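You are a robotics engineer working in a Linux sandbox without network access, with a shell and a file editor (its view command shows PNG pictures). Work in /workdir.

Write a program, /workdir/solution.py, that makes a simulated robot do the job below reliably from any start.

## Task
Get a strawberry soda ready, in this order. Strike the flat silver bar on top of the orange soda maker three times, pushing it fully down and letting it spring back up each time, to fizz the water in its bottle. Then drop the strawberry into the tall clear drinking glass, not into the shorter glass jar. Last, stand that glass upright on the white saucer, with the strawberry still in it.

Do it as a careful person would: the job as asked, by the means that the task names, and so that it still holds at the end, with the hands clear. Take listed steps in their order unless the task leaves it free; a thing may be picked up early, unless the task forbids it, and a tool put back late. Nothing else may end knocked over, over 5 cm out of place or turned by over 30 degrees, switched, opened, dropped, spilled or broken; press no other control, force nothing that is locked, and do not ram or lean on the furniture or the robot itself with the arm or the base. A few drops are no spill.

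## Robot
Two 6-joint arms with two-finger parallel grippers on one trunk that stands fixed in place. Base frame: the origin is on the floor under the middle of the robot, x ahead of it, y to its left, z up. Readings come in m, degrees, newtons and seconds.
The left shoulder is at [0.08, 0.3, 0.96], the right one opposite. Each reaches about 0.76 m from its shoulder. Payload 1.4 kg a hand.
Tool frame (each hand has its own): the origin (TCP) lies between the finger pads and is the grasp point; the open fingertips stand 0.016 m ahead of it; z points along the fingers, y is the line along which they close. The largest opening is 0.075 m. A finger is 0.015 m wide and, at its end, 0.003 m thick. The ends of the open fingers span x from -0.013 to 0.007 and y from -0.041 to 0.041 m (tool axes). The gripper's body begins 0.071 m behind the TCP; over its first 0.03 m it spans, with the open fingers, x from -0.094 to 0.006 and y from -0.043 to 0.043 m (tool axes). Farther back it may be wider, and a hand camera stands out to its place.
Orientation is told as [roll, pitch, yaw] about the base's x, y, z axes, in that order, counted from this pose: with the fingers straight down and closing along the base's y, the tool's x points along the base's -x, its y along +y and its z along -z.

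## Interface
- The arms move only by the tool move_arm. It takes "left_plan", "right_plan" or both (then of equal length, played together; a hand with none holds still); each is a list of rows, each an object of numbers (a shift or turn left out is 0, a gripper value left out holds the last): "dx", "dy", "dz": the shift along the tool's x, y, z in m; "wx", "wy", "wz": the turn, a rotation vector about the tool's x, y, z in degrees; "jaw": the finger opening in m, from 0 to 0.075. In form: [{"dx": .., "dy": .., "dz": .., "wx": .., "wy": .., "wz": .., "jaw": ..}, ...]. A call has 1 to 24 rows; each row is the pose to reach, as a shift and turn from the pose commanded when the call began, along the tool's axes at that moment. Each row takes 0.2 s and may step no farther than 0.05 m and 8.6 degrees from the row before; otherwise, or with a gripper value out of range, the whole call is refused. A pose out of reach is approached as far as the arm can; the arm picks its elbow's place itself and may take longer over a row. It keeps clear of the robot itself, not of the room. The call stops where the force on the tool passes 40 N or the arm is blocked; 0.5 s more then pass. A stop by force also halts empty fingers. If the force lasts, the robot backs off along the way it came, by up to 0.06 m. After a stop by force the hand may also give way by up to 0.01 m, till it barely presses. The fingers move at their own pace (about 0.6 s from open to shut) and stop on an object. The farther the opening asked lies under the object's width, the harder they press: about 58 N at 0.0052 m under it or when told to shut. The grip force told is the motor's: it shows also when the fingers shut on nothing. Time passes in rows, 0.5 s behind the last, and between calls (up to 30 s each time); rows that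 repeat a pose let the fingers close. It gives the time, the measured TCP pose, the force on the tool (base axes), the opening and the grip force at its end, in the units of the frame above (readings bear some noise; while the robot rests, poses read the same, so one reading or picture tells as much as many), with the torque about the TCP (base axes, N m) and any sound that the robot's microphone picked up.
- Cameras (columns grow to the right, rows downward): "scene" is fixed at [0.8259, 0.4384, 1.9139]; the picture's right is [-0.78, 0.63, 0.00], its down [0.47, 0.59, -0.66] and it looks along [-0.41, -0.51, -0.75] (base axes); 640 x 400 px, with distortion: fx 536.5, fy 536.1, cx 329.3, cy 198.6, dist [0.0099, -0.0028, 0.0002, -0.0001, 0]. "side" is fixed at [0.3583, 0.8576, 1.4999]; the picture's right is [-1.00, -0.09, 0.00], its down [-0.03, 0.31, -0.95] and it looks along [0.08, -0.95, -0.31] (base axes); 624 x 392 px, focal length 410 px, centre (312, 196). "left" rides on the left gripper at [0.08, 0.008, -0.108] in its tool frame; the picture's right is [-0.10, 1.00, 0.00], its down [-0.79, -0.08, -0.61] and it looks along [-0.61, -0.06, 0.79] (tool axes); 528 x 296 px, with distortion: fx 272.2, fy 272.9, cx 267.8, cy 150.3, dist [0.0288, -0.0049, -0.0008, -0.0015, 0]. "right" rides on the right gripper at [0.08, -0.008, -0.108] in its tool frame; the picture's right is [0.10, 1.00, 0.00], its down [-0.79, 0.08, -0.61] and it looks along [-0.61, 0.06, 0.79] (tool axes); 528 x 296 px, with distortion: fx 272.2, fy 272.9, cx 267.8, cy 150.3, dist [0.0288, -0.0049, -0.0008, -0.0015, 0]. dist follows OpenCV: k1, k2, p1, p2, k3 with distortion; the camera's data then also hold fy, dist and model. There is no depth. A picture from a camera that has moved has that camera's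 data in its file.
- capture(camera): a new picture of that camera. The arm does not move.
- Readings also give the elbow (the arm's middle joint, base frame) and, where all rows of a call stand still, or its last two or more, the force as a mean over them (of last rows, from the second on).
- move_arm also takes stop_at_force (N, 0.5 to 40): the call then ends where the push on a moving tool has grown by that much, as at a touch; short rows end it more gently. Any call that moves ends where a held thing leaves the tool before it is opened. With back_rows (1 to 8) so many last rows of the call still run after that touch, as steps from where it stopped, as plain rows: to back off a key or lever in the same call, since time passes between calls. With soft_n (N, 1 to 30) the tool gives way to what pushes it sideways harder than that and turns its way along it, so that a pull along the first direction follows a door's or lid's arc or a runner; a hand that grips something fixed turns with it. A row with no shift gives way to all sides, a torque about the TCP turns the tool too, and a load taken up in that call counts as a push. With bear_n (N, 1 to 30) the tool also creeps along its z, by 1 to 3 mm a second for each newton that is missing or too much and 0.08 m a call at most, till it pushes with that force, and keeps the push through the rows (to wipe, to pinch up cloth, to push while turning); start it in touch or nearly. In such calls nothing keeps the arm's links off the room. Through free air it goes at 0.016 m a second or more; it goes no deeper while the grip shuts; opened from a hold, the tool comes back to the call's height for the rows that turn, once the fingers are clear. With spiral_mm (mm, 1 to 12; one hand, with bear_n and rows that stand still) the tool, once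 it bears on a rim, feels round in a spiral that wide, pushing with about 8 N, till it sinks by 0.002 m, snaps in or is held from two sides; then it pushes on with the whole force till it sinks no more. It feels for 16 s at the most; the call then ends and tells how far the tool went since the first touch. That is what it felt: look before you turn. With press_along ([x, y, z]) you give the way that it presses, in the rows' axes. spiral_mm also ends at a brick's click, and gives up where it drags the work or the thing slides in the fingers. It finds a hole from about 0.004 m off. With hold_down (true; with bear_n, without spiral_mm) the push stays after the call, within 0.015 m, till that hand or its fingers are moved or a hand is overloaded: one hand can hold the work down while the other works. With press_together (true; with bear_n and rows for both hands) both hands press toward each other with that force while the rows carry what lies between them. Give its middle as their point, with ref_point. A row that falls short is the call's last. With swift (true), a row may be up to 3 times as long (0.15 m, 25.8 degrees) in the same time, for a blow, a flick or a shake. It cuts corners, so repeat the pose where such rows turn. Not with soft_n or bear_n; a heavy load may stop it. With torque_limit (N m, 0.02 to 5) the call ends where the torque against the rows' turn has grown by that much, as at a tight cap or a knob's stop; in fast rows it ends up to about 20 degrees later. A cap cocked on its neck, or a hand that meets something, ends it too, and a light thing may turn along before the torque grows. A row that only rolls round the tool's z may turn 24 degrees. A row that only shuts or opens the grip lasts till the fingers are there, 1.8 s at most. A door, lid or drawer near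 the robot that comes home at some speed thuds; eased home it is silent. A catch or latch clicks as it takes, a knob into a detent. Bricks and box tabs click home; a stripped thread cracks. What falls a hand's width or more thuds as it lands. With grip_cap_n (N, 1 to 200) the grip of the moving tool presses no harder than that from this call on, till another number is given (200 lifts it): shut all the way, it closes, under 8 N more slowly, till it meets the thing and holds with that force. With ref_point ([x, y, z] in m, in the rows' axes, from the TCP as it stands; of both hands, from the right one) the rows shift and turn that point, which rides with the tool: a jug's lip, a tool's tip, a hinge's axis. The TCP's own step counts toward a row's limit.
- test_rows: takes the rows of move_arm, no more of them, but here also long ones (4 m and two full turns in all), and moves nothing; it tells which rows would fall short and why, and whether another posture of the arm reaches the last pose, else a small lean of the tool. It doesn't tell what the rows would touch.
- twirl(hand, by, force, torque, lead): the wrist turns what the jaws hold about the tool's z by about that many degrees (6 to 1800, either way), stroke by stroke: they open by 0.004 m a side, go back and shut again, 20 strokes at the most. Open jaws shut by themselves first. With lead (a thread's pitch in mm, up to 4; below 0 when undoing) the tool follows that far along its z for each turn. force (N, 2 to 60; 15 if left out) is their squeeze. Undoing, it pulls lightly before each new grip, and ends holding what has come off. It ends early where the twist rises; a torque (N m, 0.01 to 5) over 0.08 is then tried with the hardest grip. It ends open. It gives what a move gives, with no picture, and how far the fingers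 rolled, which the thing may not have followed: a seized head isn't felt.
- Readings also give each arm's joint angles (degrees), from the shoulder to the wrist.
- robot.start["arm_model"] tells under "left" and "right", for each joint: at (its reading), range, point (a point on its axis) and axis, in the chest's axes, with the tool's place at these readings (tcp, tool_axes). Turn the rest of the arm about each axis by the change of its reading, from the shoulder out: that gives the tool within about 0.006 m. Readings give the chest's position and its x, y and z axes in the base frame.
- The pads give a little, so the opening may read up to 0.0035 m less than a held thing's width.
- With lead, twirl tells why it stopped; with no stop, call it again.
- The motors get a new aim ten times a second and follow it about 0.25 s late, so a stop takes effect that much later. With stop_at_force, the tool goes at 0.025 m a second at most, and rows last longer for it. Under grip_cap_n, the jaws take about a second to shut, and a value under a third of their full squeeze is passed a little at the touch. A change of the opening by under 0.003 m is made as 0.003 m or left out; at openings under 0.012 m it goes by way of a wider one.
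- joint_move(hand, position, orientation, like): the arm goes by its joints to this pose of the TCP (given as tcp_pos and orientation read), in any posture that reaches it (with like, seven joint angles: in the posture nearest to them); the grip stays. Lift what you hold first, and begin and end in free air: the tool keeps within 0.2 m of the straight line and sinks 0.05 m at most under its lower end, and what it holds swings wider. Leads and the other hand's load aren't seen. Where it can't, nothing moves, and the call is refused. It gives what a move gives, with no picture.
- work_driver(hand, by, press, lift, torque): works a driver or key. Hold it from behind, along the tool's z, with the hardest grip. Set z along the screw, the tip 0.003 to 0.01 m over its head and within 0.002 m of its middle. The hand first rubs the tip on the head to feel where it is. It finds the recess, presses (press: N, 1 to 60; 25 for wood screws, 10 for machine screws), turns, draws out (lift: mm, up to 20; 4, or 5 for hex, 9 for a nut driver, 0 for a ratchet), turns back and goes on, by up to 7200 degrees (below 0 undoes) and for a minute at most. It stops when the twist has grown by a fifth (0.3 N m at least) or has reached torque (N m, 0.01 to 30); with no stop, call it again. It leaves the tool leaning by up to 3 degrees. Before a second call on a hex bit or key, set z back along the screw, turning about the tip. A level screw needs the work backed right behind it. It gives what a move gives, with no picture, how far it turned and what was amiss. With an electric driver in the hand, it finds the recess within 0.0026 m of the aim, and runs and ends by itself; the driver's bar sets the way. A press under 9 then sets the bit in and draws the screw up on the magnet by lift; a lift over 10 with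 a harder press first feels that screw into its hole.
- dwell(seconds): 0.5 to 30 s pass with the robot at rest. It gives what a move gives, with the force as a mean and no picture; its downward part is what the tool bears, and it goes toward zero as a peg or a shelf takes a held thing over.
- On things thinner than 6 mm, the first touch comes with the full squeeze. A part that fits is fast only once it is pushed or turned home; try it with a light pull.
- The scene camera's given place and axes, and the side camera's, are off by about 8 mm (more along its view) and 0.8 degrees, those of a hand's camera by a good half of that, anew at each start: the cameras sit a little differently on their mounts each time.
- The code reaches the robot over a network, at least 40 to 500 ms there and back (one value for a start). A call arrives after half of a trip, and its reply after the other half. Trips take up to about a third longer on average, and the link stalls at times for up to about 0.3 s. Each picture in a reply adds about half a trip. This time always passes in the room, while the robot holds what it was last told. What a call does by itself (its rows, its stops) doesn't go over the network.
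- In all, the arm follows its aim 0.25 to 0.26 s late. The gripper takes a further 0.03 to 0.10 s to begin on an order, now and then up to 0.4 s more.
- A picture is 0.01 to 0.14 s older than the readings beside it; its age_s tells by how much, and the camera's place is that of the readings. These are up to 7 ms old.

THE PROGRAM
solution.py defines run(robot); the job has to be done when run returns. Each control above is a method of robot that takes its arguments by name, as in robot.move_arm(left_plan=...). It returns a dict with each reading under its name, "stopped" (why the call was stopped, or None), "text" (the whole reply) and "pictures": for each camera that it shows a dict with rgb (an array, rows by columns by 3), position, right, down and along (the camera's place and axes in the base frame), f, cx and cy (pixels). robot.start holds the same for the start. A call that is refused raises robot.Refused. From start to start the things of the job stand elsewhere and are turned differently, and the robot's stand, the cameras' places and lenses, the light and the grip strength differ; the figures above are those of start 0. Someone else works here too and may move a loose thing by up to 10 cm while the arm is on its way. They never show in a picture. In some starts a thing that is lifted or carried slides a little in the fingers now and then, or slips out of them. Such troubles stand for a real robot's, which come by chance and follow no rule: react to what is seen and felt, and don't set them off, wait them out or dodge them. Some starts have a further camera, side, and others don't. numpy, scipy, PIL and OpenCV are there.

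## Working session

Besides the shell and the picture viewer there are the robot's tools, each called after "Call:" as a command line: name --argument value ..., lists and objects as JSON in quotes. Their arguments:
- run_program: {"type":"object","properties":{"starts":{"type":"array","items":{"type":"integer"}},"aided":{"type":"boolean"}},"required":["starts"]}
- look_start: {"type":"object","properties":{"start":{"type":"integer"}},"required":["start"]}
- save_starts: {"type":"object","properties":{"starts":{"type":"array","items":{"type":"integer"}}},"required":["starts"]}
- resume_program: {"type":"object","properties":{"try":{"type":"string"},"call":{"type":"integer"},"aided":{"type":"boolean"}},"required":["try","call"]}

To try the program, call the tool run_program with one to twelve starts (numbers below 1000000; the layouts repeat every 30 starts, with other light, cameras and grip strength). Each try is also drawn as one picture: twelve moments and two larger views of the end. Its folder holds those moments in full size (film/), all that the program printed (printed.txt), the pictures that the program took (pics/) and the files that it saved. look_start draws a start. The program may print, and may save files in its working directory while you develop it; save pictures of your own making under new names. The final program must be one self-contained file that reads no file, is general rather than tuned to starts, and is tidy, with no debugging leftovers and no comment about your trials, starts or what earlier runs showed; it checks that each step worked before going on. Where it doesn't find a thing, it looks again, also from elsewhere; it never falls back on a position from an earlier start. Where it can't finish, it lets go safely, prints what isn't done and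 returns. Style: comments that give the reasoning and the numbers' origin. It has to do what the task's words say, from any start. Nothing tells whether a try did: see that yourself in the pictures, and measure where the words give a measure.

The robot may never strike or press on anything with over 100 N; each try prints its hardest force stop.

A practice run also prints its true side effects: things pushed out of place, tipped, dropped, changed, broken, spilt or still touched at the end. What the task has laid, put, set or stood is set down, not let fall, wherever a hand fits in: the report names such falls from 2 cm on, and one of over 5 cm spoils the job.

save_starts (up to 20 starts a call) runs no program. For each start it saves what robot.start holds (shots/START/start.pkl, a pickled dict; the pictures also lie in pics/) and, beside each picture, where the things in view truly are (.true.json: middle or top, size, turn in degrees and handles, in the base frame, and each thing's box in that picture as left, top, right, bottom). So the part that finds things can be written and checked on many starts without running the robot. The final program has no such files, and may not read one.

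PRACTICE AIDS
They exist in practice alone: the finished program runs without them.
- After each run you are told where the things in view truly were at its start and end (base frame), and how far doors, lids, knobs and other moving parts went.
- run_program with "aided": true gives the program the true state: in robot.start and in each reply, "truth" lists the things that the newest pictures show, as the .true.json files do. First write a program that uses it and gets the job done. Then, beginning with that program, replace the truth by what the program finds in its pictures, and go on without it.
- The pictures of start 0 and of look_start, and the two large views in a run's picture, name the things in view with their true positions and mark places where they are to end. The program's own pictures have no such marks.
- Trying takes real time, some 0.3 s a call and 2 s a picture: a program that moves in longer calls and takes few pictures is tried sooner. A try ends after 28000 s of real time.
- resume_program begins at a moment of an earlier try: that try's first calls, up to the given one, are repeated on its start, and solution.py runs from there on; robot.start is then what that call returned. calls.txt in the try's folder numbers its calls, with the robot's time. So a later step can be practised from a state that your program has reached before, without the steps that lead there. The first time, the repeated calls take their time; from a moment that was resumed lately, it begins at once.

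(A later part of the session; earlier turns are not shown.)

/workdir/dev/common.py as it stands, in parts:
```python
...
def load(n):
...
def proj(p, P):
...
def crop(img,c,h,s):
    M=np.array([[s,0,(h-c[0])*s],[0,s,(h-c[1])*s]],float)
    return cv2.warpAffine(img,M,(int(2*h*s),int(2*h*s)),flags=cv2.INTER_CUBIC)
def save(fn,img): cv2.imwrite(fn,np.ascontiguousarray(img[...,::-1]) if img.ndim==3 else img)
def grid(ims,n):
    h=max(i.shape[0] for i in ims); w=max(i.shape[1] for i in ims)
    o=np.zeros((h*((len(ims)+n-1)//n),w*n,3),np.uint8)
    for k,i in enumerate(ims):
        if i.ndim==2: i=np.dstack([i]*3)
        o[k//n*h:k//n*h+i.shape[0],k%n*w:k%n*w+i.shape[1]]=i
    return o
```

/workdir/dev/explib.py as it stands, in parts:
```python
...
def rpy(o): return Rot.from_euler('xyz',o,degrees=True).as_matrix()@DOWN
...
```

Call:
run_program --starts '[1,2,3,8,13,17]' --aided true

```text
start 1: the program ran to its end; ended at 31 s after 32 calls; force stops 0; side effects: none; picture: runs/007_start1/film.png
truly, at the start (base frame, m): soda maker lever middle [0.766, 0.22, 1.245], turned to -0.0 degrees (shut 0.0, open 8.0); strawberry middle [0.416, 0.127, 0.905], turned -113.0 degrees; water glass middle [0.499, 0.105, 0.945], turned -49.0 degrees; saucer middle [0.506, 0.436, 0.902], turned 94.0 degrees; berry bowl middle [0.53, -0.5, 0.916], turned 90.0 degrees; utensil drawer middle [0.6, 0.45, 0.748], slid to 0.0 (shut 0.0, open 0.359); spoon drawer middle [0.601, -0.135, 0.748], slid to 0.0 (shut 0.0, open 0.359); scrub brush middle [0.51, 0.64, 0.925], turned 90.0 degrees; ice maker water jug middle [0.709, -0.256, 0.995], turned -90.0 degrees; soda maker bottle middle [0.73, 0.22, 1.012], turned -90.0 degrees; ice bin middle [0.71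, -0.144, 0.965], turned -90.0 degrees
truly, at the end (base frame, m): soda maker lever middle [0.766, 0.22, 1.245], turned to -0.0 degrees (shut 0.0, open 8.0); strawberry middle [0.416, 0.127, 0.905], turned -113.0 degrees; water glass middle [0.499, 0.105, 0.945], turned -49.0 degrees; saucer middle [0.506, 0.436, 0.902], turned 94.0 degrees; scrub brush middle [0.51, 0.64, 0.925], turned 90.0 degrees; utensil drawer middle [0.6, 0.45, 0.748], slid to 0.0 (shut 0.0, open 0.359); water filter tap middle [0.73, 0.467, 1.068], turned to -0.0 degrees (shut 0.0, open 90.0); berry bowl middle [0.53, -0.5, 0.916], turned 90.0 degrees; soda maker bottle middle [0.73, 0.22, 1.012], turned -90.0 degrees; filtered water jug middle [0.765, 0.5, 0.964], turned -90.0 degrees; gravity water filter middle [0.78, 0.5, 0.989], turned -90.0 degrees; soda maker seal middle [0.73, 0.22, 1.138], slid to -0.0 (shut 0.0, open 0.008); water filter crock middle [0.78, 0.5, 1.143], turned -90.0 degrees; yogurt jar middle [0.58, 0.78, 0.933], turned -90.0 degrees; yogurt maker button middle [0.688, 0.73, 0.934], slid to -0.0 (shut 0.0, open 0.004)
truly, parts that move: soda maker lever turns from 0 (shut) to 8 (open) degrees: -0 at the start, -0 to -0 on the way, -0 at the end; utensil drawer slides from 0 (shut) to 359 (open) mm: 0 at the start, 0 to 0 on the way, 0 at the end; spoon drawer slides from 0 (shut) to 359 (open) mm: 0 at the start, 0 to 0 on the way, 0 at the end; soda maker seal slides from 0 (shut) to 8 (open) mm: -0 at the start, -0 to -0 on the way, -0 at the end; ice maker button slides from 0 (shut) to 4 (open) mm: -0 at the start, -0 to -0 on the way, -0 at the end; water filter tap turns from 0 (shut) to 90 (open) degrees: -0 at the start, -0 to -0 on the way, -0 at the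 end; yogurt maker button slides from 0 (shut) to 4 (open) mm: -0 at the start, -0 to -0 on the way, -0 at the end

start 2: the program ran to its end; ended at 33 s after 34 calls; force stops 0; side effects: none; picture: runs/007_start2/film.png
truly, at the start (base frame, m): soda maker lever middle [0.716, -0.08, 1.245], turned to -0.0 degrees (shut 0.0, open 8.0); strawberry middle [0.431, -0.032, 0.905], turned -94.0 degrees; water glass middle [0.508, -0.28, 0.945], turned -27.0 degrees; saucer middle [0.493, 0.149, 0.902], turned 38.0 degrees; scrub brush middle [0.46, 0.34, 0.925], turned 90.0 degrees; yogurt jar middle [0.53, 0.48, 0.933], turned -90.0 degrees; spoon drawer middle [0.551, -0.435, 0.748], slid to 0.0 (shut 0.0, open 0.359); utensil drawer middle [0.55, 0.15, 0.748], slid to 0.0 (shut 0.0, open 0.359); yogurt starter cup middle [0.5, 0.64, 0.92], turned 90.0 degrees; ice bin middle [0.66, -0.444, 0.965], turned -90.0 degrees; filtered water jug middle [0.715, 0.2, 0.964], turned -90.0 degrees; gravity water filter middle [0.73, 0.2, 0.989], turned -90.0 degrees; soda maker bottle middle [0.68, -0.08, 1.012], turned -90.0 degrees
truly, at the end (base frame, m): soda maker lever middle [0.716, -0.08, 1.245], turned to -0.0 degrees (shut 0.0, open 8.0); strawberry middle [0.431, -0.032, 0.905], turned -94.0 degrees; water glass middle [0.508, -0.28, 0.945], turned -27.0 degrees; saucer middle [0.493, 0.149, 0.902], turned 38.0 degrees; scrub brush middle [0.46, 0.34, 0.925], turned 90.0 degrees; utensil drawer middle [0.55, 0.15, 0.748], slid to 0.0 (shut 0.0, open 0.359); water filter tap middle [0.68, 0.167, 1.068], turned to -0.0 degrees (shut 0.0, open 90.0); soda maker bottle middle [0.68, -0.08, 1.012], turned -90.0 degrees; filtered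 water jug middle [0.715, 0.2, 0.964], turned -90.0 degrees; soda maker seal middle [0.68, -0.08, 1.138], slid to -0.0 (shut 0.0, open 0.008); gravity water filter middle [0.73, 0.2, 0.989], turned -90.0 degrees; yogurt jar middle [0.53, 0.48, 0.933], turned -90.0 degrees; water filter crock middle [0.73, 0.2, 1.143], turned -90.0 degrees; yogurt starter cup middle [0.5, 0.64, 0.92], turned 90.0 degrees; soda maker middle [0.73, -0.08, 1.055], turned -90.0 degrees; yogurt maker button middle [0.638, 0.43, 0.934], slid to -0.0 (shut 0.0, open 0.004)
truly, parts that move: soda maker lever turns from 0 (shut) to 8 (open) degrees: -0 at the start, -0 to -0 on the way, -0 at the end; spoon drawer slides from 0 (shut) to 359 (open) mm: 0 at the start, 0 to 0 on the way, 0 at the end; utensil drawer slides from 0 (shut) to 359 (open) mm: 0 at the start, 0 to 0 on the way, 0 at the end; ice maker button slides from 0 (shut) to 4 (open) mm: -0 at the start, -0 to -0 on the way, -0 at the end; soda maker seal slides from 0 (shut) to 8 (open) mm: -0 at the start, -0 to -0 on the way, -0 at the end; water filter tap turns from 0 (shut) to 90 (open) degrees: -0 at the start, -0 to -0 on the way, -0 at the end; air fryer timer dial turns from 0 (shut) to 270 (open) degrees: 0 at the start, 0 to 0 on the way, 0 at the end; yogurt maker button slides from 0 (shut) to 4 (open) mm: -0 at the start, -0 to -0 on the way, -0 at the end

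start 3: the program ran to its end; ended at 43 s after 32 calls; force stops 0; side effects: none; picture: runs/007_start3/film.png
truly, at the start (base frame, m): soda maker lever middle [0.766, 0.17, 1.245], turned to -0.0 degrees (shut 0.0, open 8.0); strawberry middle [0.434, 0.155, 0.905], turned -83.0 degrees; water glass middle [0.574, 0.131, 0.945], turned -166.0 degrees; saucer middle [0.525, 0.315, 0.902], turned 166.0 degrees; berry bowl middle [0.53, -0.55, 0.916], turned 90.0 degrees; utensil drawer middle [0.6, 0.4, 0.748], slid to 0.0 (shut 0.0, open 0.359); spoon drawer middle [0.601, -0.185, 0.748], slid to 0.0 (shut 0.0, open 0.359); scrub brush middle [0.51, 0.59, 0.925], turned 90.0 degrees; ice maker water jug middle [0.709, -0.306, 0.995], turned -90.0 degrees; ice bin middle [0.71, -0.194, 0.965], turned -90.0 degrees
truly, at the end (base frame, m): soda maker lever middle [0.766, 0.17, 1.245], turned to -0.0 degrees (shut 0.0, open 8.0); strawberry middle [0.434, 0.155, 0.905], turned -83.0 degrees; water glass middle [0.574, 0.131, 0.945], turned -166.0 degrees; saucer middle [0.525, 0.315, 0.902], turned 166.0 degrees; scrub brush middle [0.51, 0.59, 0.925], turned 90.0 degrees; utensil drawer middle [0.6, 0.4, 0.748], slid to 0.0 (shut 0.0, open 0.359); water filter tap middle [0.73, 0.417, 1.068], turned to -0.0 degrees (shut 0.0, open 90.0); soda maker bottle middle [0.73, 0.17, 1.012], turned -90.0 degrees; berry bowl middle [0.53, -0.55, 0.916], turned 90.0 degrees; soda maker seal middle [0.73, 0.17, 1.138], slid to -0.0 (shut 0.0, open 0.008); filtered water jug middle [0.765, 0.45, 0.964], turned -90.0 degrees; gravity water filter middle [0.78, 0.45, 0.989], turned -90.0 degrees; water filter crock middle [0.78, 0.45, 1.143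], turned -90.0 degrees; soda maker middle [0.78, 0.17, 1.055], turned -90.0 degrees
truly, parts that move: soda maker lever turns from 0 (shut) to 8 (open) degrees: -0 at the start, -0 to -0 on the way, -0 at the end; utensil drawer slides from 0 (shut) to 359 (open) mm: 0 at the start, 0 to 0 on the way, 0 at the end; spoon drawer slides from 0 (shut) to 359 (open) mm: 0 at the start, 0 to 0 on the way, 0 at the end; soda maker seal slides from 0 (shut) to 8 (open) mm: -0 at the start, -0 to -0 on the way, -0 at the end; ice maker button slides from 0 (shut) to 4 (open) mm: -0 at the start, -0 to -0 on the way, -0 at the end; water filter tap turns from 0 (shut) to 90 (open) degrees: -0 at the start, -0 to -0 on the way, -0 at the end

start 8: the program ran to its end; ended at 30 s after 32 calls; force stops 0; side effects: none; picture: runs/007_start8/film.png
truly, at the start (base frame, m): soda maker lever middle [0.766, 0.17, 1.245], turned to -0.0 degrees (shut 0.0, open 8.0); strawberry middle [0.449, 0.058, 0.905], turned 106.0 degrees; water glass middle [0.548, -0.074, 0.945], turned -32.0 degrees; saucer middle [0.564, 0.209, 0.902], turned 97.0 degrees; berry bowl middle [0.53, -0.55, 0.916], turned 90.0 degrees; utensil drawer middle [0.6, 0.4, 0.748], slid to 0.0 (shut 0.0, open 0.359); spoon drawer middle [0.601, -0.185, 0.748], slid to 0.0 (shut 0.0, open 0.359); scrub brush middle [0.51, 0.59, 0.925], turned 90.0 degrees; ice maker water jug middle [0.709, -0.306, 0.995], turned -90.0 degrees; ice bin middle [0.71, -0.194, 0.965], turned -90.0 degrees
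truly, at the end (base frame, m): soda maker lever middle [0.766, 0.17, 1.245], turned to -0.0 degrees (shut 0.0, open 8.0); strawberry middle [0.449, 0.058, 0.905], turned 106.0 degrees; water glass middle [0.548, -0.074, 0.945], turned -32.0 degrees; saucer middle [0.564, 0.209, 0.902], turned 97.0 degrees; soda maker bottle middle [0.73, 0.17, 1.012], turned -90.0 degrees; soda maker seal middle [0.73, 0.17, 1.138], slid to -0.0 (shut 0.0, open 0.008); water filter tap middle [0.73, 0.417, 1.068], turned to -0.0 degrees (shut 0.0, open 90.0); berry bowl middle [0.53, -0.55, 0.916], turned 90.0 degrees; scrub brush middle [0.51, 0.59, 0.925], turned 90.0 degrees; soda maker middle [0.78, 0.17, 1.055], turned -90.0 degrees; filtered water jug middle [0.765, 0.45, 0.964], turned -90.0 degrees; gravity water filter middle [0.78, 0.45, 0.989], turned -90.0 degrees; water filter crock middle [0.78, 0.45, 1.143], turned -90.0 degrees
truly, parts that move: soda maker lever turns from 0 (shut) to 8 (open) degrees: -0 at the start, -0 to -0 on the way, -0 at the end; utensil drawer slides from 0 (shut) to 359 (open) mm: 0 at the start, 0 to 0 on the way, 0 at the end; spoon drawer slides from 0 (shut) to 359 (open) mm: 0 at the start, 0 to 0 on the way, 0 at the end; soda maker seal slides from 0 (shut) to 8 (open) mm: -0 at the start, -0 to -0 on the way, -0 at the end; ice maker button slides from 0 (shut) to 4 (open) mm: -0 at the start, -0 to -0 on the way, -0 at the end; water filter tap turns from 0 (shut) to 90 (open) degrees: -0 at the start, -0 to -0 on the way, -0 at the end

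start 13: the program ran to its end; ended at 23 s after 27 calls; force stops 0; side effects: none; picture: runs/007_start13/film.png
truly, at the start (base frame, m): soda maker lever middle [0.666, -0.03, 1.245], turned to -0.0 degrees (shut 0.0, open 8.0); strawberry middle [0.322, 0.092, 0.905], turned 113.0 degrees; water glass middle [0.441, -0.123, 0.945], turned -104.0 degrees; saucer middle [0.398, 0.234, 0.902], turned 93.0 degrees; scrub brush middle [0.41, 0.39, 0.925], turned 90.0 degrees; yogurt jar middle [0.48, 0.53, 0.933], turned -90.0 degrees; water filter tap middle [0.63, 0.217, 1.068], turned to -0.0 degrees (shut 0.0, open 90.0); yogurt maker button middle [0.588, 0.48, 0.934], slid to -0.0 (shut 0.0, open 0.004); utensil drawer middle [0.5, 0.2, 0.748], slid to 0.0 (shut 0.0, open 0.359); ice maker button middle [0.576, -0.51, 1.15], slid to -0.0 (shut 0.0, open 0.004); berry bowl middle [0.43, -0.75, 0.916], turned 90.0 degrees; filtered water jug middle [0.665, 0.25, 0.964], turned -90.0 degrees; gravity water filter middle [0.68, 0.25, 0.989], turned -90.0 degrees; ice maker water jug middle [0.609, -0.506, 0.995], turned -90.0 degrees; water filter crock middle [0.68, 0.25, 1.143], turned -90.0 degrees; spoon drawer middle [0.501, -0.385, 0.748], slid to 0.0 (shut 0.0, open 0.359)
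truly, at the end (base frame, m): soda maker lever middle [0.666, -0.03, 1.245], turned to -0.0 degrees (shut 0.0, open 8.0); strawberry middle [0.322, 0.092, 0.905], turned 113.0 degrees; water glass middle [0.441, -0.123, 0.945], turned -104.0 degrees; saucer middle [0.398, 0.234, 0.902], turned 93.0 degrees; scrub brush middle [0.41, 0.39, 0.925], turned 90.0 degrees; utensil drawer middle [0.5, 0.2, 0.748], slid to 0.0 (shut 0.0, open 0.359); yogurt jar middle [0.48, 0.53, 0.933], turned -90.0 degrees; water filter tap middle [0.63, 0.217, 1.068], turned to -0.0 degrees (shut 0.0, open 90.0); ice maker button middle [0.576, -0.51, 1.15], slid to -0.0 (shut 0.0, open 0.004); yogurt maker button middle [0.588, 0.48, 0.934], slid to -0.0 (shut 0.0, open 0.004); filtered water jug middle [0.665, 0.25, 0.964], turned -90.0 degrees; gravity water filter middle [0.68, 0.25, 0.989], turned -90.0 degrees; ice maker water jug middle [0.609, -0.506, 0.995], turned -90.0 degrees; berry bowl middle [0.43, -0.75, 0.916], turned 90.0 degrees; water filter crock middle [0.68, 0.25, 1.143], turned -90.0 degrees; ice bin middle [0.61, -0.394, 0.965], turned -90.0 degrees
truly, parts that move: soda maker lever turns from 0 (shut) to 8 (open) degrees: -0 at the start, -0 to -0 on the way, -0 at the end; water filter tap turns from 0 (shut) to 90 (open) degrees: -0 at the start, -0 to -0 on the way, -0 at the end; yogurt maker button slides from 0 (shut) to 4 (open) mm: -0 at the start, -0 to -0 on the way, -0 at the end; utensil drawer slides from 0 (shut) to 359 (open) mm: 0 at the start, 0 to 0 on the way, 0 at the end; ice maker button slides from 0 (shut) to 4 (open) mm: -0 at the start, -0 to -0 on the way, -0 at the end; spoon drawer slides from 0 (shut) to 359 (open) mm: 0 at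 the start, 0 to 0 on the way, 0 at the end; soda maker seal slides from 0 (shut) to 8 (open) mm: -0 at the start, -0 to -0 on the way, -0 at the end

start 17: the program ran to its end; ended at 28 s after 32 calls; force stops 0; side effects: none; picture: runs/007_start17/film.png
truly, at the start (base frame, m): soda maker lever middle [0.716, 0.22, 1.245], turned to -0.0 degrees (shut 0.0, open 8.0); strawberry middle [0.405, 0.244, 0.905], turned -151.0 degrees; water glass middle [0.402, 0.169, 0.945], turned 9.0 degrees; saucer middle [0.508, 0.431, 0.902], turned -36.0 degrees; berry bowl middle [0.48, -0.5, 0.916], turned 90.0 degrees; utensil drawer middle [0.55, 0.45, 0.748], slid to 0.0 (shut 0.0, open 0.359); spoon drawer middle [0.551, -0.135, 0.748], slid to 0.0 (shut 0.0, open 0.359); scrub brush middle [0.46, 0.64, 0.925], turned 90.0 degrees; ice maker water jug middle [0.659, -0.256, 0.995], turned -90.0 degrees; soda maker bottle middle [0.68, 0.22, 1.012], turned -90.0 degrees; ice bin middle [0.66, -0.144, 0.965], turned -90.0 degrees
truly, at the end (base frame, m): soda maker lever middle [0.716, 0.22, 1.245], turned to -0.0 degrees (shut 0.0, open 8.0); strawberry middle [0.405, 0.244, 0.905], turned -151.0 degrees; water glass middle [0.402, 0.169, 0.945], turned 9.0 degrees; saucer middle [0.508, 0.431, 0.902], turned -36.0 degrees; scrub brush middle [0.46, 0.64, 0.925], turned 90.0 degrees; water filter tap middle [0.68, 0.467, 1.068], turned to -0.0 degrees (shut 0.0, open 90.0); berry bowl middle [0.48, -0.5, 0.916], turned 90.0 degrees; soda maker bottle middle [0.68, 0.22, 1.012], turned -90.0 degrees; filtered water jug middle [0.715, 0.5, 0.964], turned -90.0 degrees; gravity water filter middle [0.73, 0.5, 0.989], turned -90.0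 degrees; soda maker seal middle [0.68, 0.22, 1.138], slid to -0.0 (shut 0.0, open 0.008); water filter crock middle [0.73, 0.5, 1.143], turned -90.0 degrees; yogurt jar middle [0.53, 0.78, 0.933], turned -90.0 degrees; yogurt maker button middle [0.638, 0.73, 0.934], slid to -0.0 (shut 0.0, open 0.004); soda maker middle [0.73, 0.22, 1.055], turned -90.0 degrees; brown egg middle [0.505, -0.731, 0.922], turned 90.0 degrees
truly, parts that move: soda maker lever turns from 0 (shut) to 8 (open) degrees: -0 at the start, -0 to -0 on the way, -0 at the end; utensil drawer slides from 0 (shut) to 359 (open) mm: 0 at the start, 0 to 0 on the way, 0 at the end; spoon drawer slides from 0 (shut) to 359 (open) mm: 0 at the start, 0 to 0 on the way, 0 at the end; soda maker seal slides from 0 (shut) to 8 (open) mm: -0 at the start, -0 to -0 on the way, -0 at the end; water filter tap turns from 0 (shut) to 90 (open) degrees: -0 at the start, -0 to -0 on the way, -0 at the end; ice maker button slides from 0 (shut) to 4 (open) mm: -0 at the start, -0 to -0 on the way, -0 at the end; yogurt maker button slides from 0 (shut) to 4 (open) mm: -0 at the start, -0 to -0 on the way, -0 at the end
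```

```bash
cd /workdir/dev && cat >> common.py <<'EOF'
def pics(run,tags=None,cams=None):
    L=pickle.load(open(f'/workdir/runs/{run}/log.pkl','rb')); T={}; last=None
    for tag,side,r in L:
        T.update({t['name']:t for t in r.get('truth',[])})
        if 'left_tcp_pos' in r: last=r
        for c,p in r['pictures'].items():
            if (tags is None or tag in tags) and (cams is None or c in cams): yield tag,c,p,dict(T),last
def ring(c,r,z,n=40):
    a=np.linspace(0,2*np.pi,n); return np.stack([c[0]+r*np.cos(a),c[1]+r*np.sin(a),np.full(n,z)],1)
def poly(im,uv,col,s=1): cv2.polylines(im,[np.clip(np.round(((uv+0.5)*s-0.5)*8),-1e5,1e5).astype(np.int32)],False,col,1,cv2.LINE_AA,3)
def label(im,t): im=np.ascontiguousarray(im); cv2.putText(im,t,(5,15),0,0.5,(255,255,0),1); return im
EOF
python3 -c "
from common import *
ims=[]
for n in (1,2,3,8,13,17):
  for tag,c,p,T,last in pics(f'007_start{n}',('survey','h2'),('left','right')):
    im=p['rgb'].copy()
    g=T['water glass']['centre']; s=T['saucer']['centre']; b=T['strawberry']['centre']
    for P in (ring(g,.036,1.0),ring(g,.03,.89),ring(s,.07,.913),ring(b,.0135,.90)):
        if ((P-p['position'])@p['along']).min()>0.02: poly(im,proj(p,P),(0,0,255))
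    ims.append(label(im[::-1,::-1],f'{n} {tag} {c}'))
save('z.png',grid(ims,3))
"
```

```text
(no output)
```

View /workdir/dev/z.png

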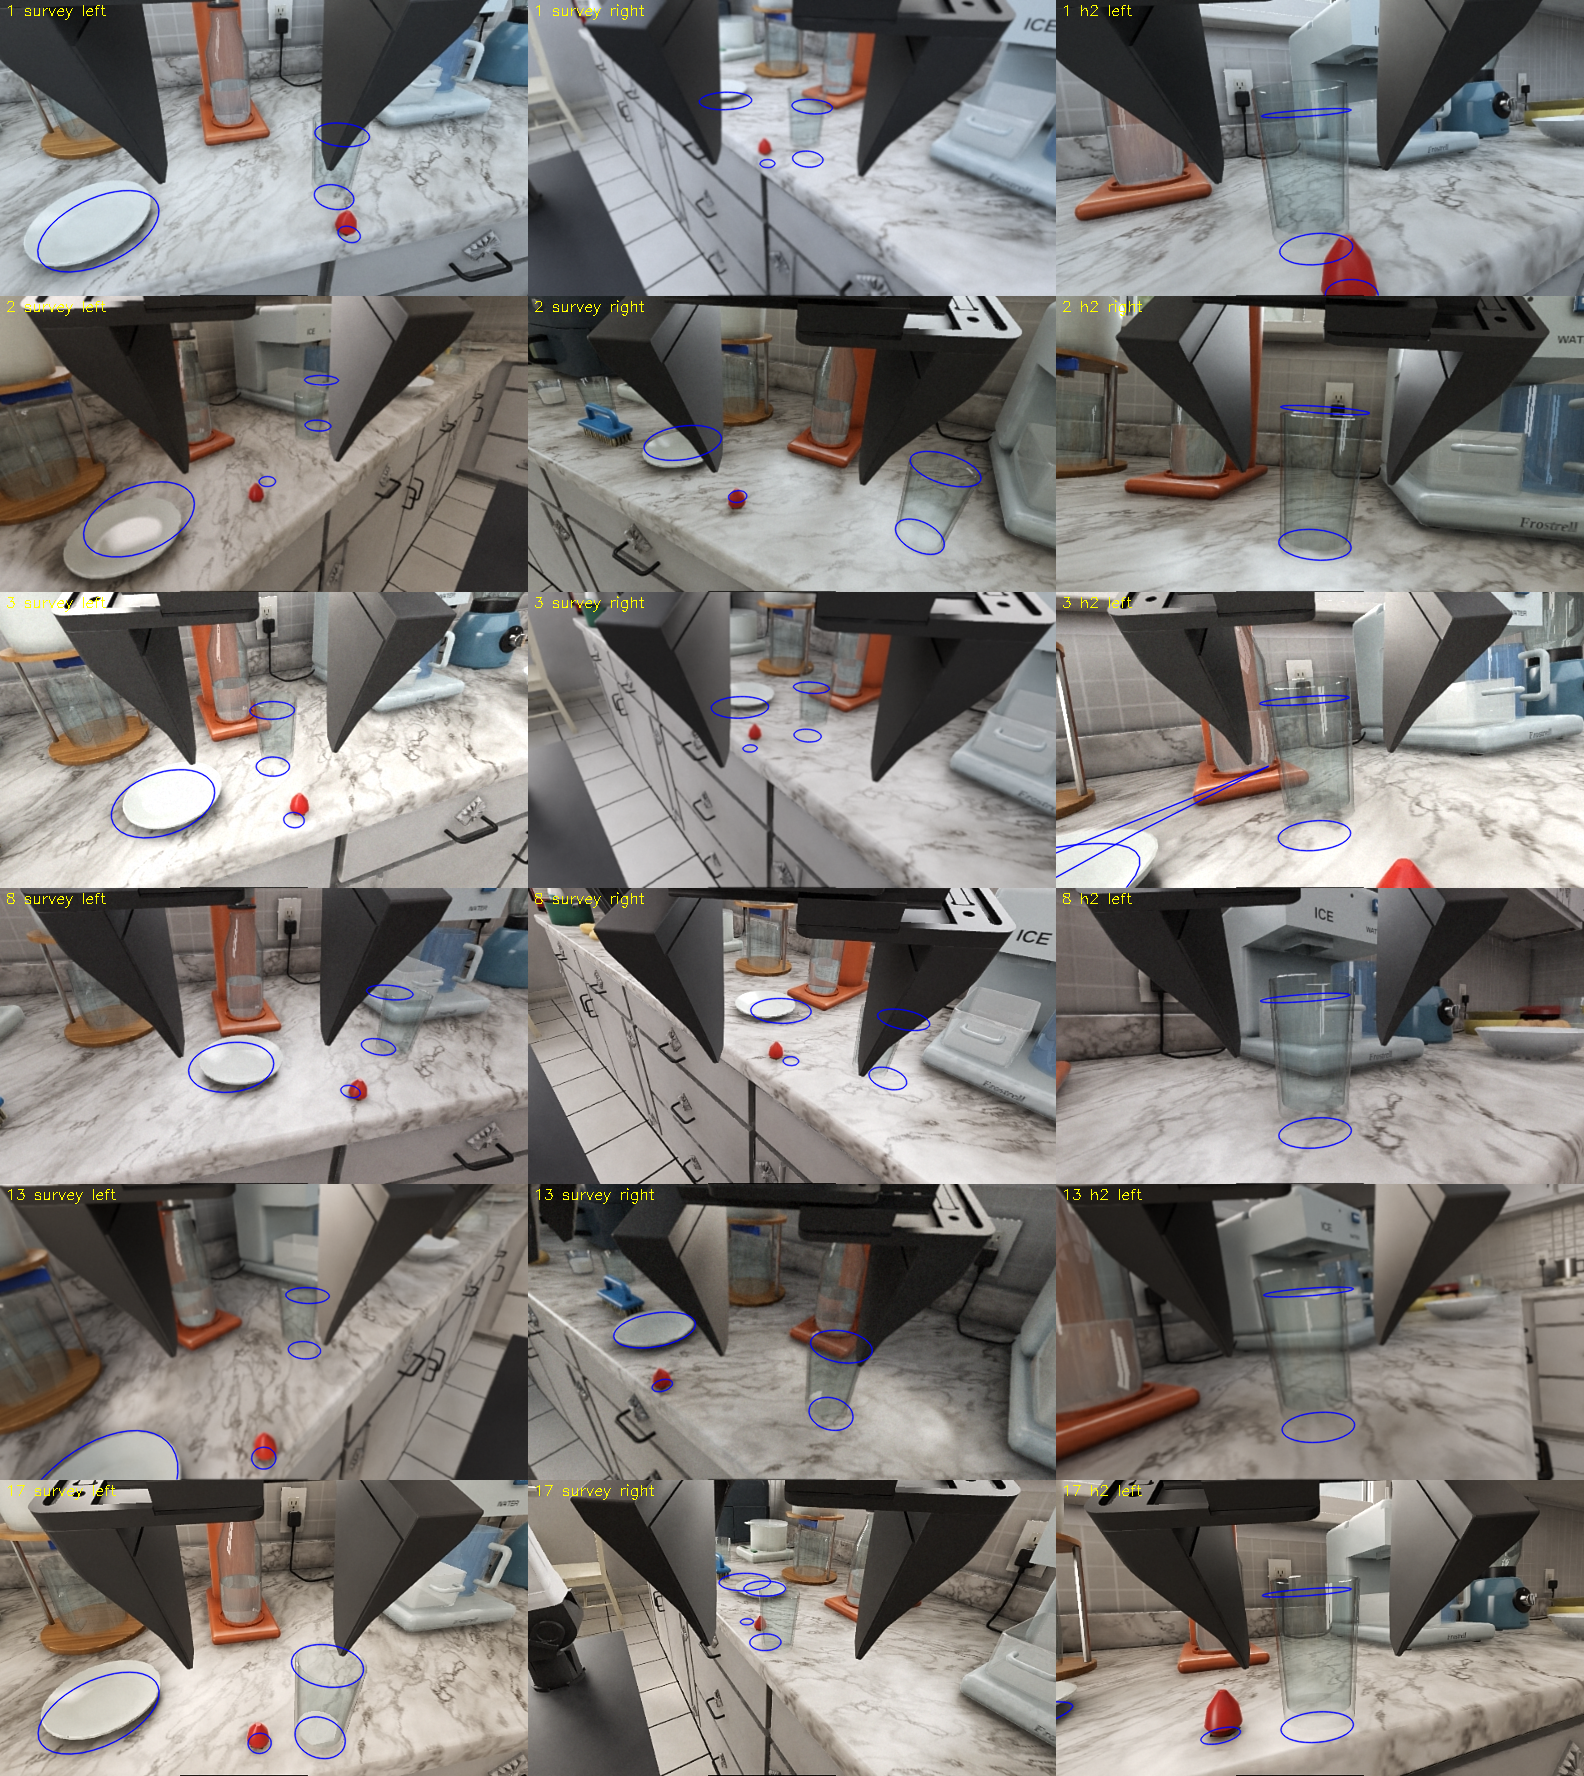

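```bash
cd /workdir/dev && python3 -c "
from common import *
ims=[]
for n,tag,cam in ((1,'h3',None),(3,'h2',None),(13,'h2',None),(2,'water glass',None),(8,'over',None),(2,'jar',None),(13,'survey','scene'),(3,'survey','scene')):
  for tag,c,p,T,last in pics(f'007_start{n}',(tag,),(cam,) if cam else None):
    g=np.array(T['water glass' if tag!='jar' else 'yogurt jar']['centre']); uv=proj(p,g+[0,0,0.03 if tag=='over' else 0.005])[0]
    h,s=(100,1.95) if not cam else (39,5)
    f=np.log(cv2.GaussianBlur(p['rgb'].astype(np.float32),(0,0),0.7)+8)
    gr=f[...,1]-(f[...,0]*0.65+f[...,2]*0.35); gr-=np.median(gr)
    a=crop(p['rgb'],uv,h,s); b=crop(np.clip(128+gr*1500,0,255).astype(np.uint8),uv,h,s)
    if not cam: a=a[::-1,::-1]; b=b[::-1,::-1]
    ims+=[label(a,f'{n} {tag}'),b]
save('z.png',grid(ims,4))
"
```

```text
(no output)
```

View /workdir/dev/z.png

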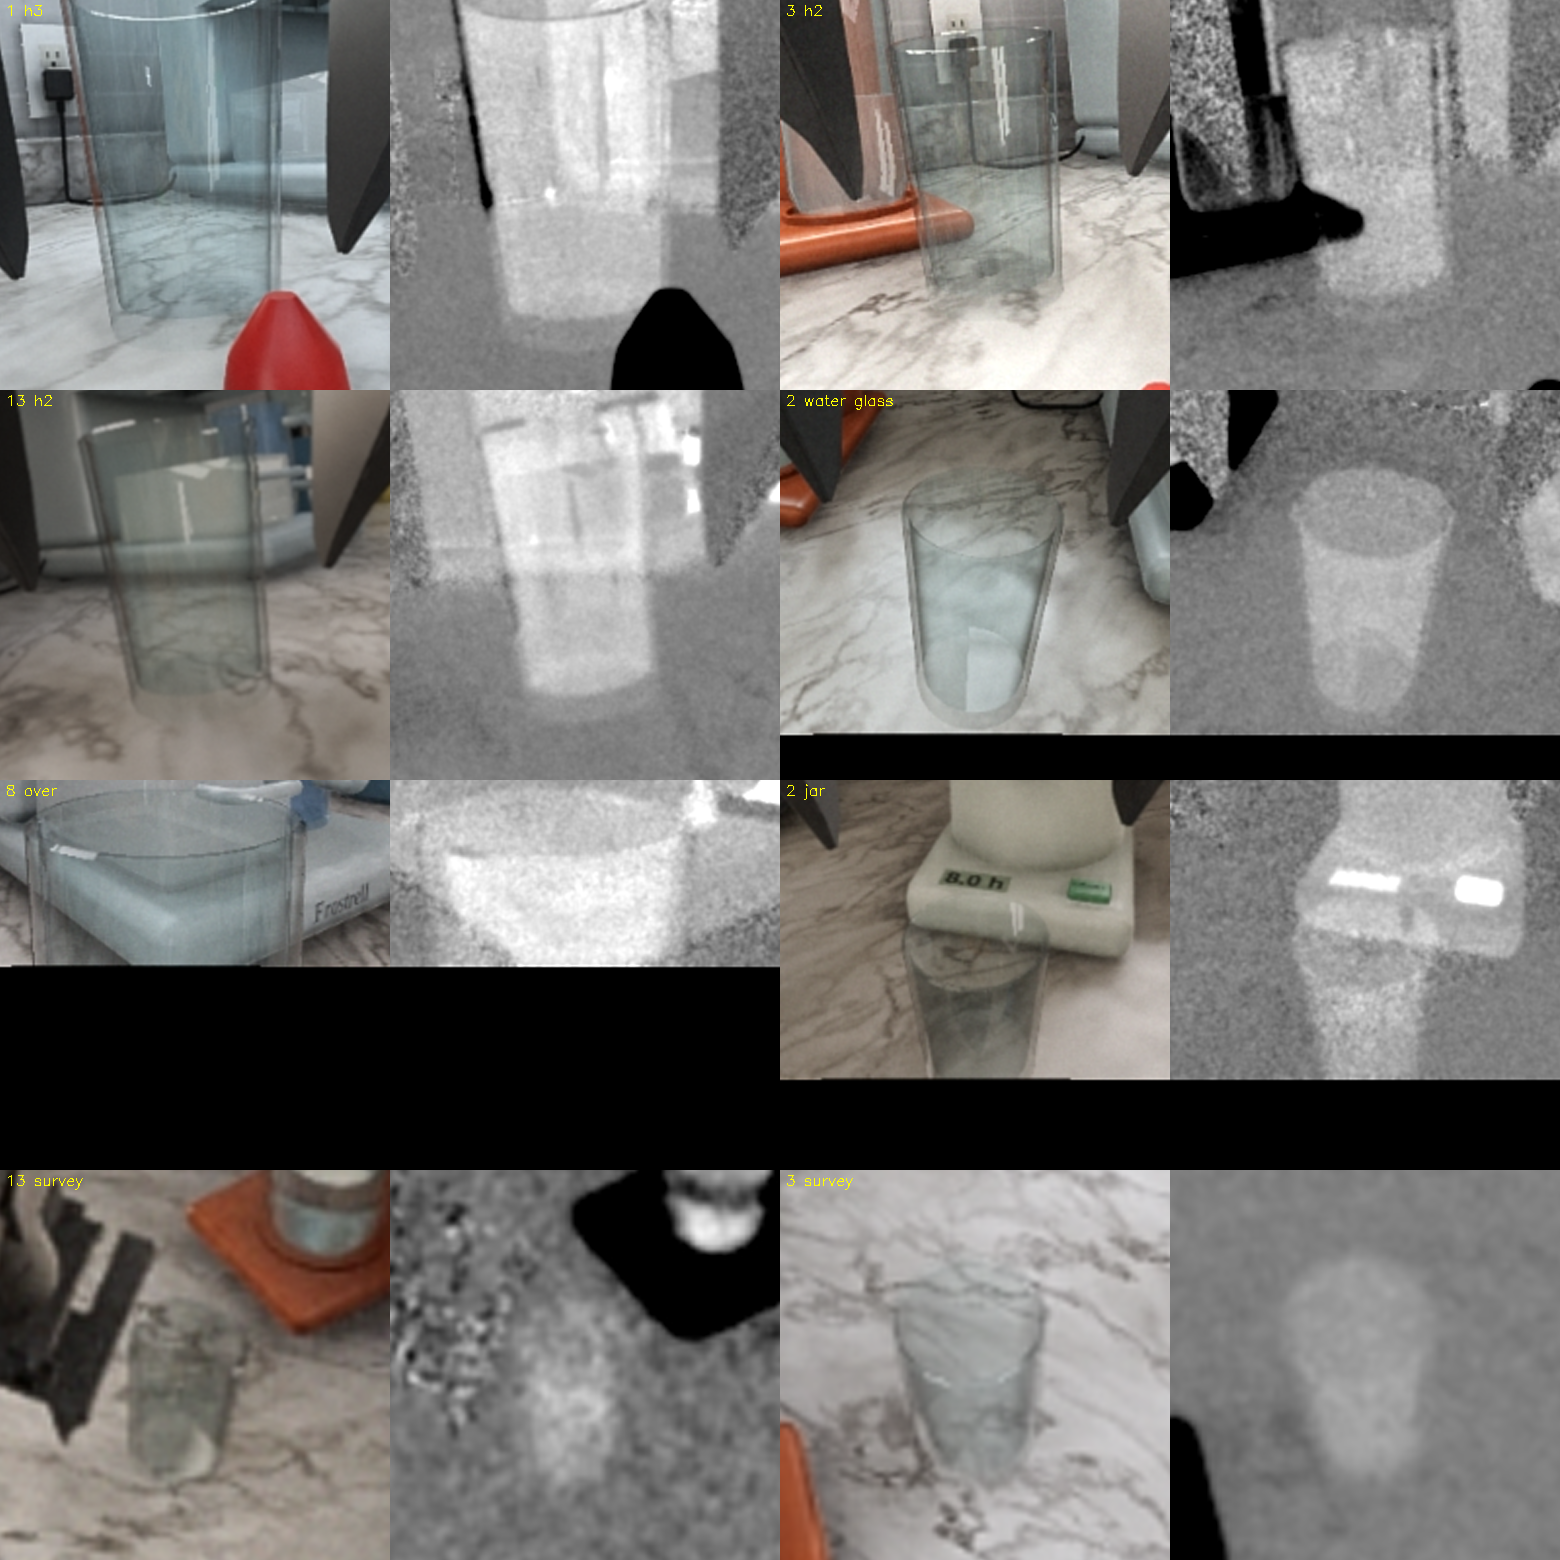

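```bash
cd /workdir/dev && cat > f1.py <<'EOF'
from common import *
from explib import rpy
acc={'left':[], 'right':[]}
for n in range(40):
    s,t=load(n)
    for c in acc:
        p=s['pictures'][c]; g=p['rgb'].mean(2); acc[c].append(g/np.percentile(g,80))
ims=[]
for c in acc:
    s,t=load(0); p=s['pictures'][c]; R=rpy(s[c+'_orientation']); o=np.array(s[c+'_tcp_pos'])
    print(c,R.T@(p['position']-o),R.T@p['right'],R.T@p['down'],R.T@p['along'])
    m=np.median(acc[c],0); im=cv2.resize(np.dstack([np.clip(m,0,1)**0.6*255]*3).astype(np.uint8),None,fx=3,fy=3,interpolation=cv2.INTER_CUBIC)
    for sg in(1,-1):
        g=0.0375
        def L(pts,col): poly(im,proj(p,o+(np.array(pts)*[1,sg,1])@R.T),col,3)
        L([(0.007,g,-0.055),(0.004,g,0.016),(-0.004,g,0.016),(-0.013,g,0),(-0.035,g,-0.025),(-0.085,g,-0.055)],(255,0,0))
        L([(0.007,g+0.025,-0.055),(0.004,g+0.003,0.016),(-0.004,g+0.003,0.016)],(0,0,255))
    ims.append(im[::-1,::-1][:620])
save('z.png',grid(ims,1))
EOF
python3 f1.py
```

```text
left [ 0.07989037  0.00803781 -0.10768316] [-9.94102116e-02  9.95121548e-01  4.63098018e-04] [-0.78745557 -0.07844291 -0.61142422] [-0.60831421 -0.06123963  0.79129441]
right [ 0.08040968 -0.00787776 -0.10676968] [9.68849096e-02 9.95331063e-01 6.84678785e-04] [-0.78728945  0.07706176 -0.61178215] [-0.6090526   0.05868374  0.7909887 ]
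```

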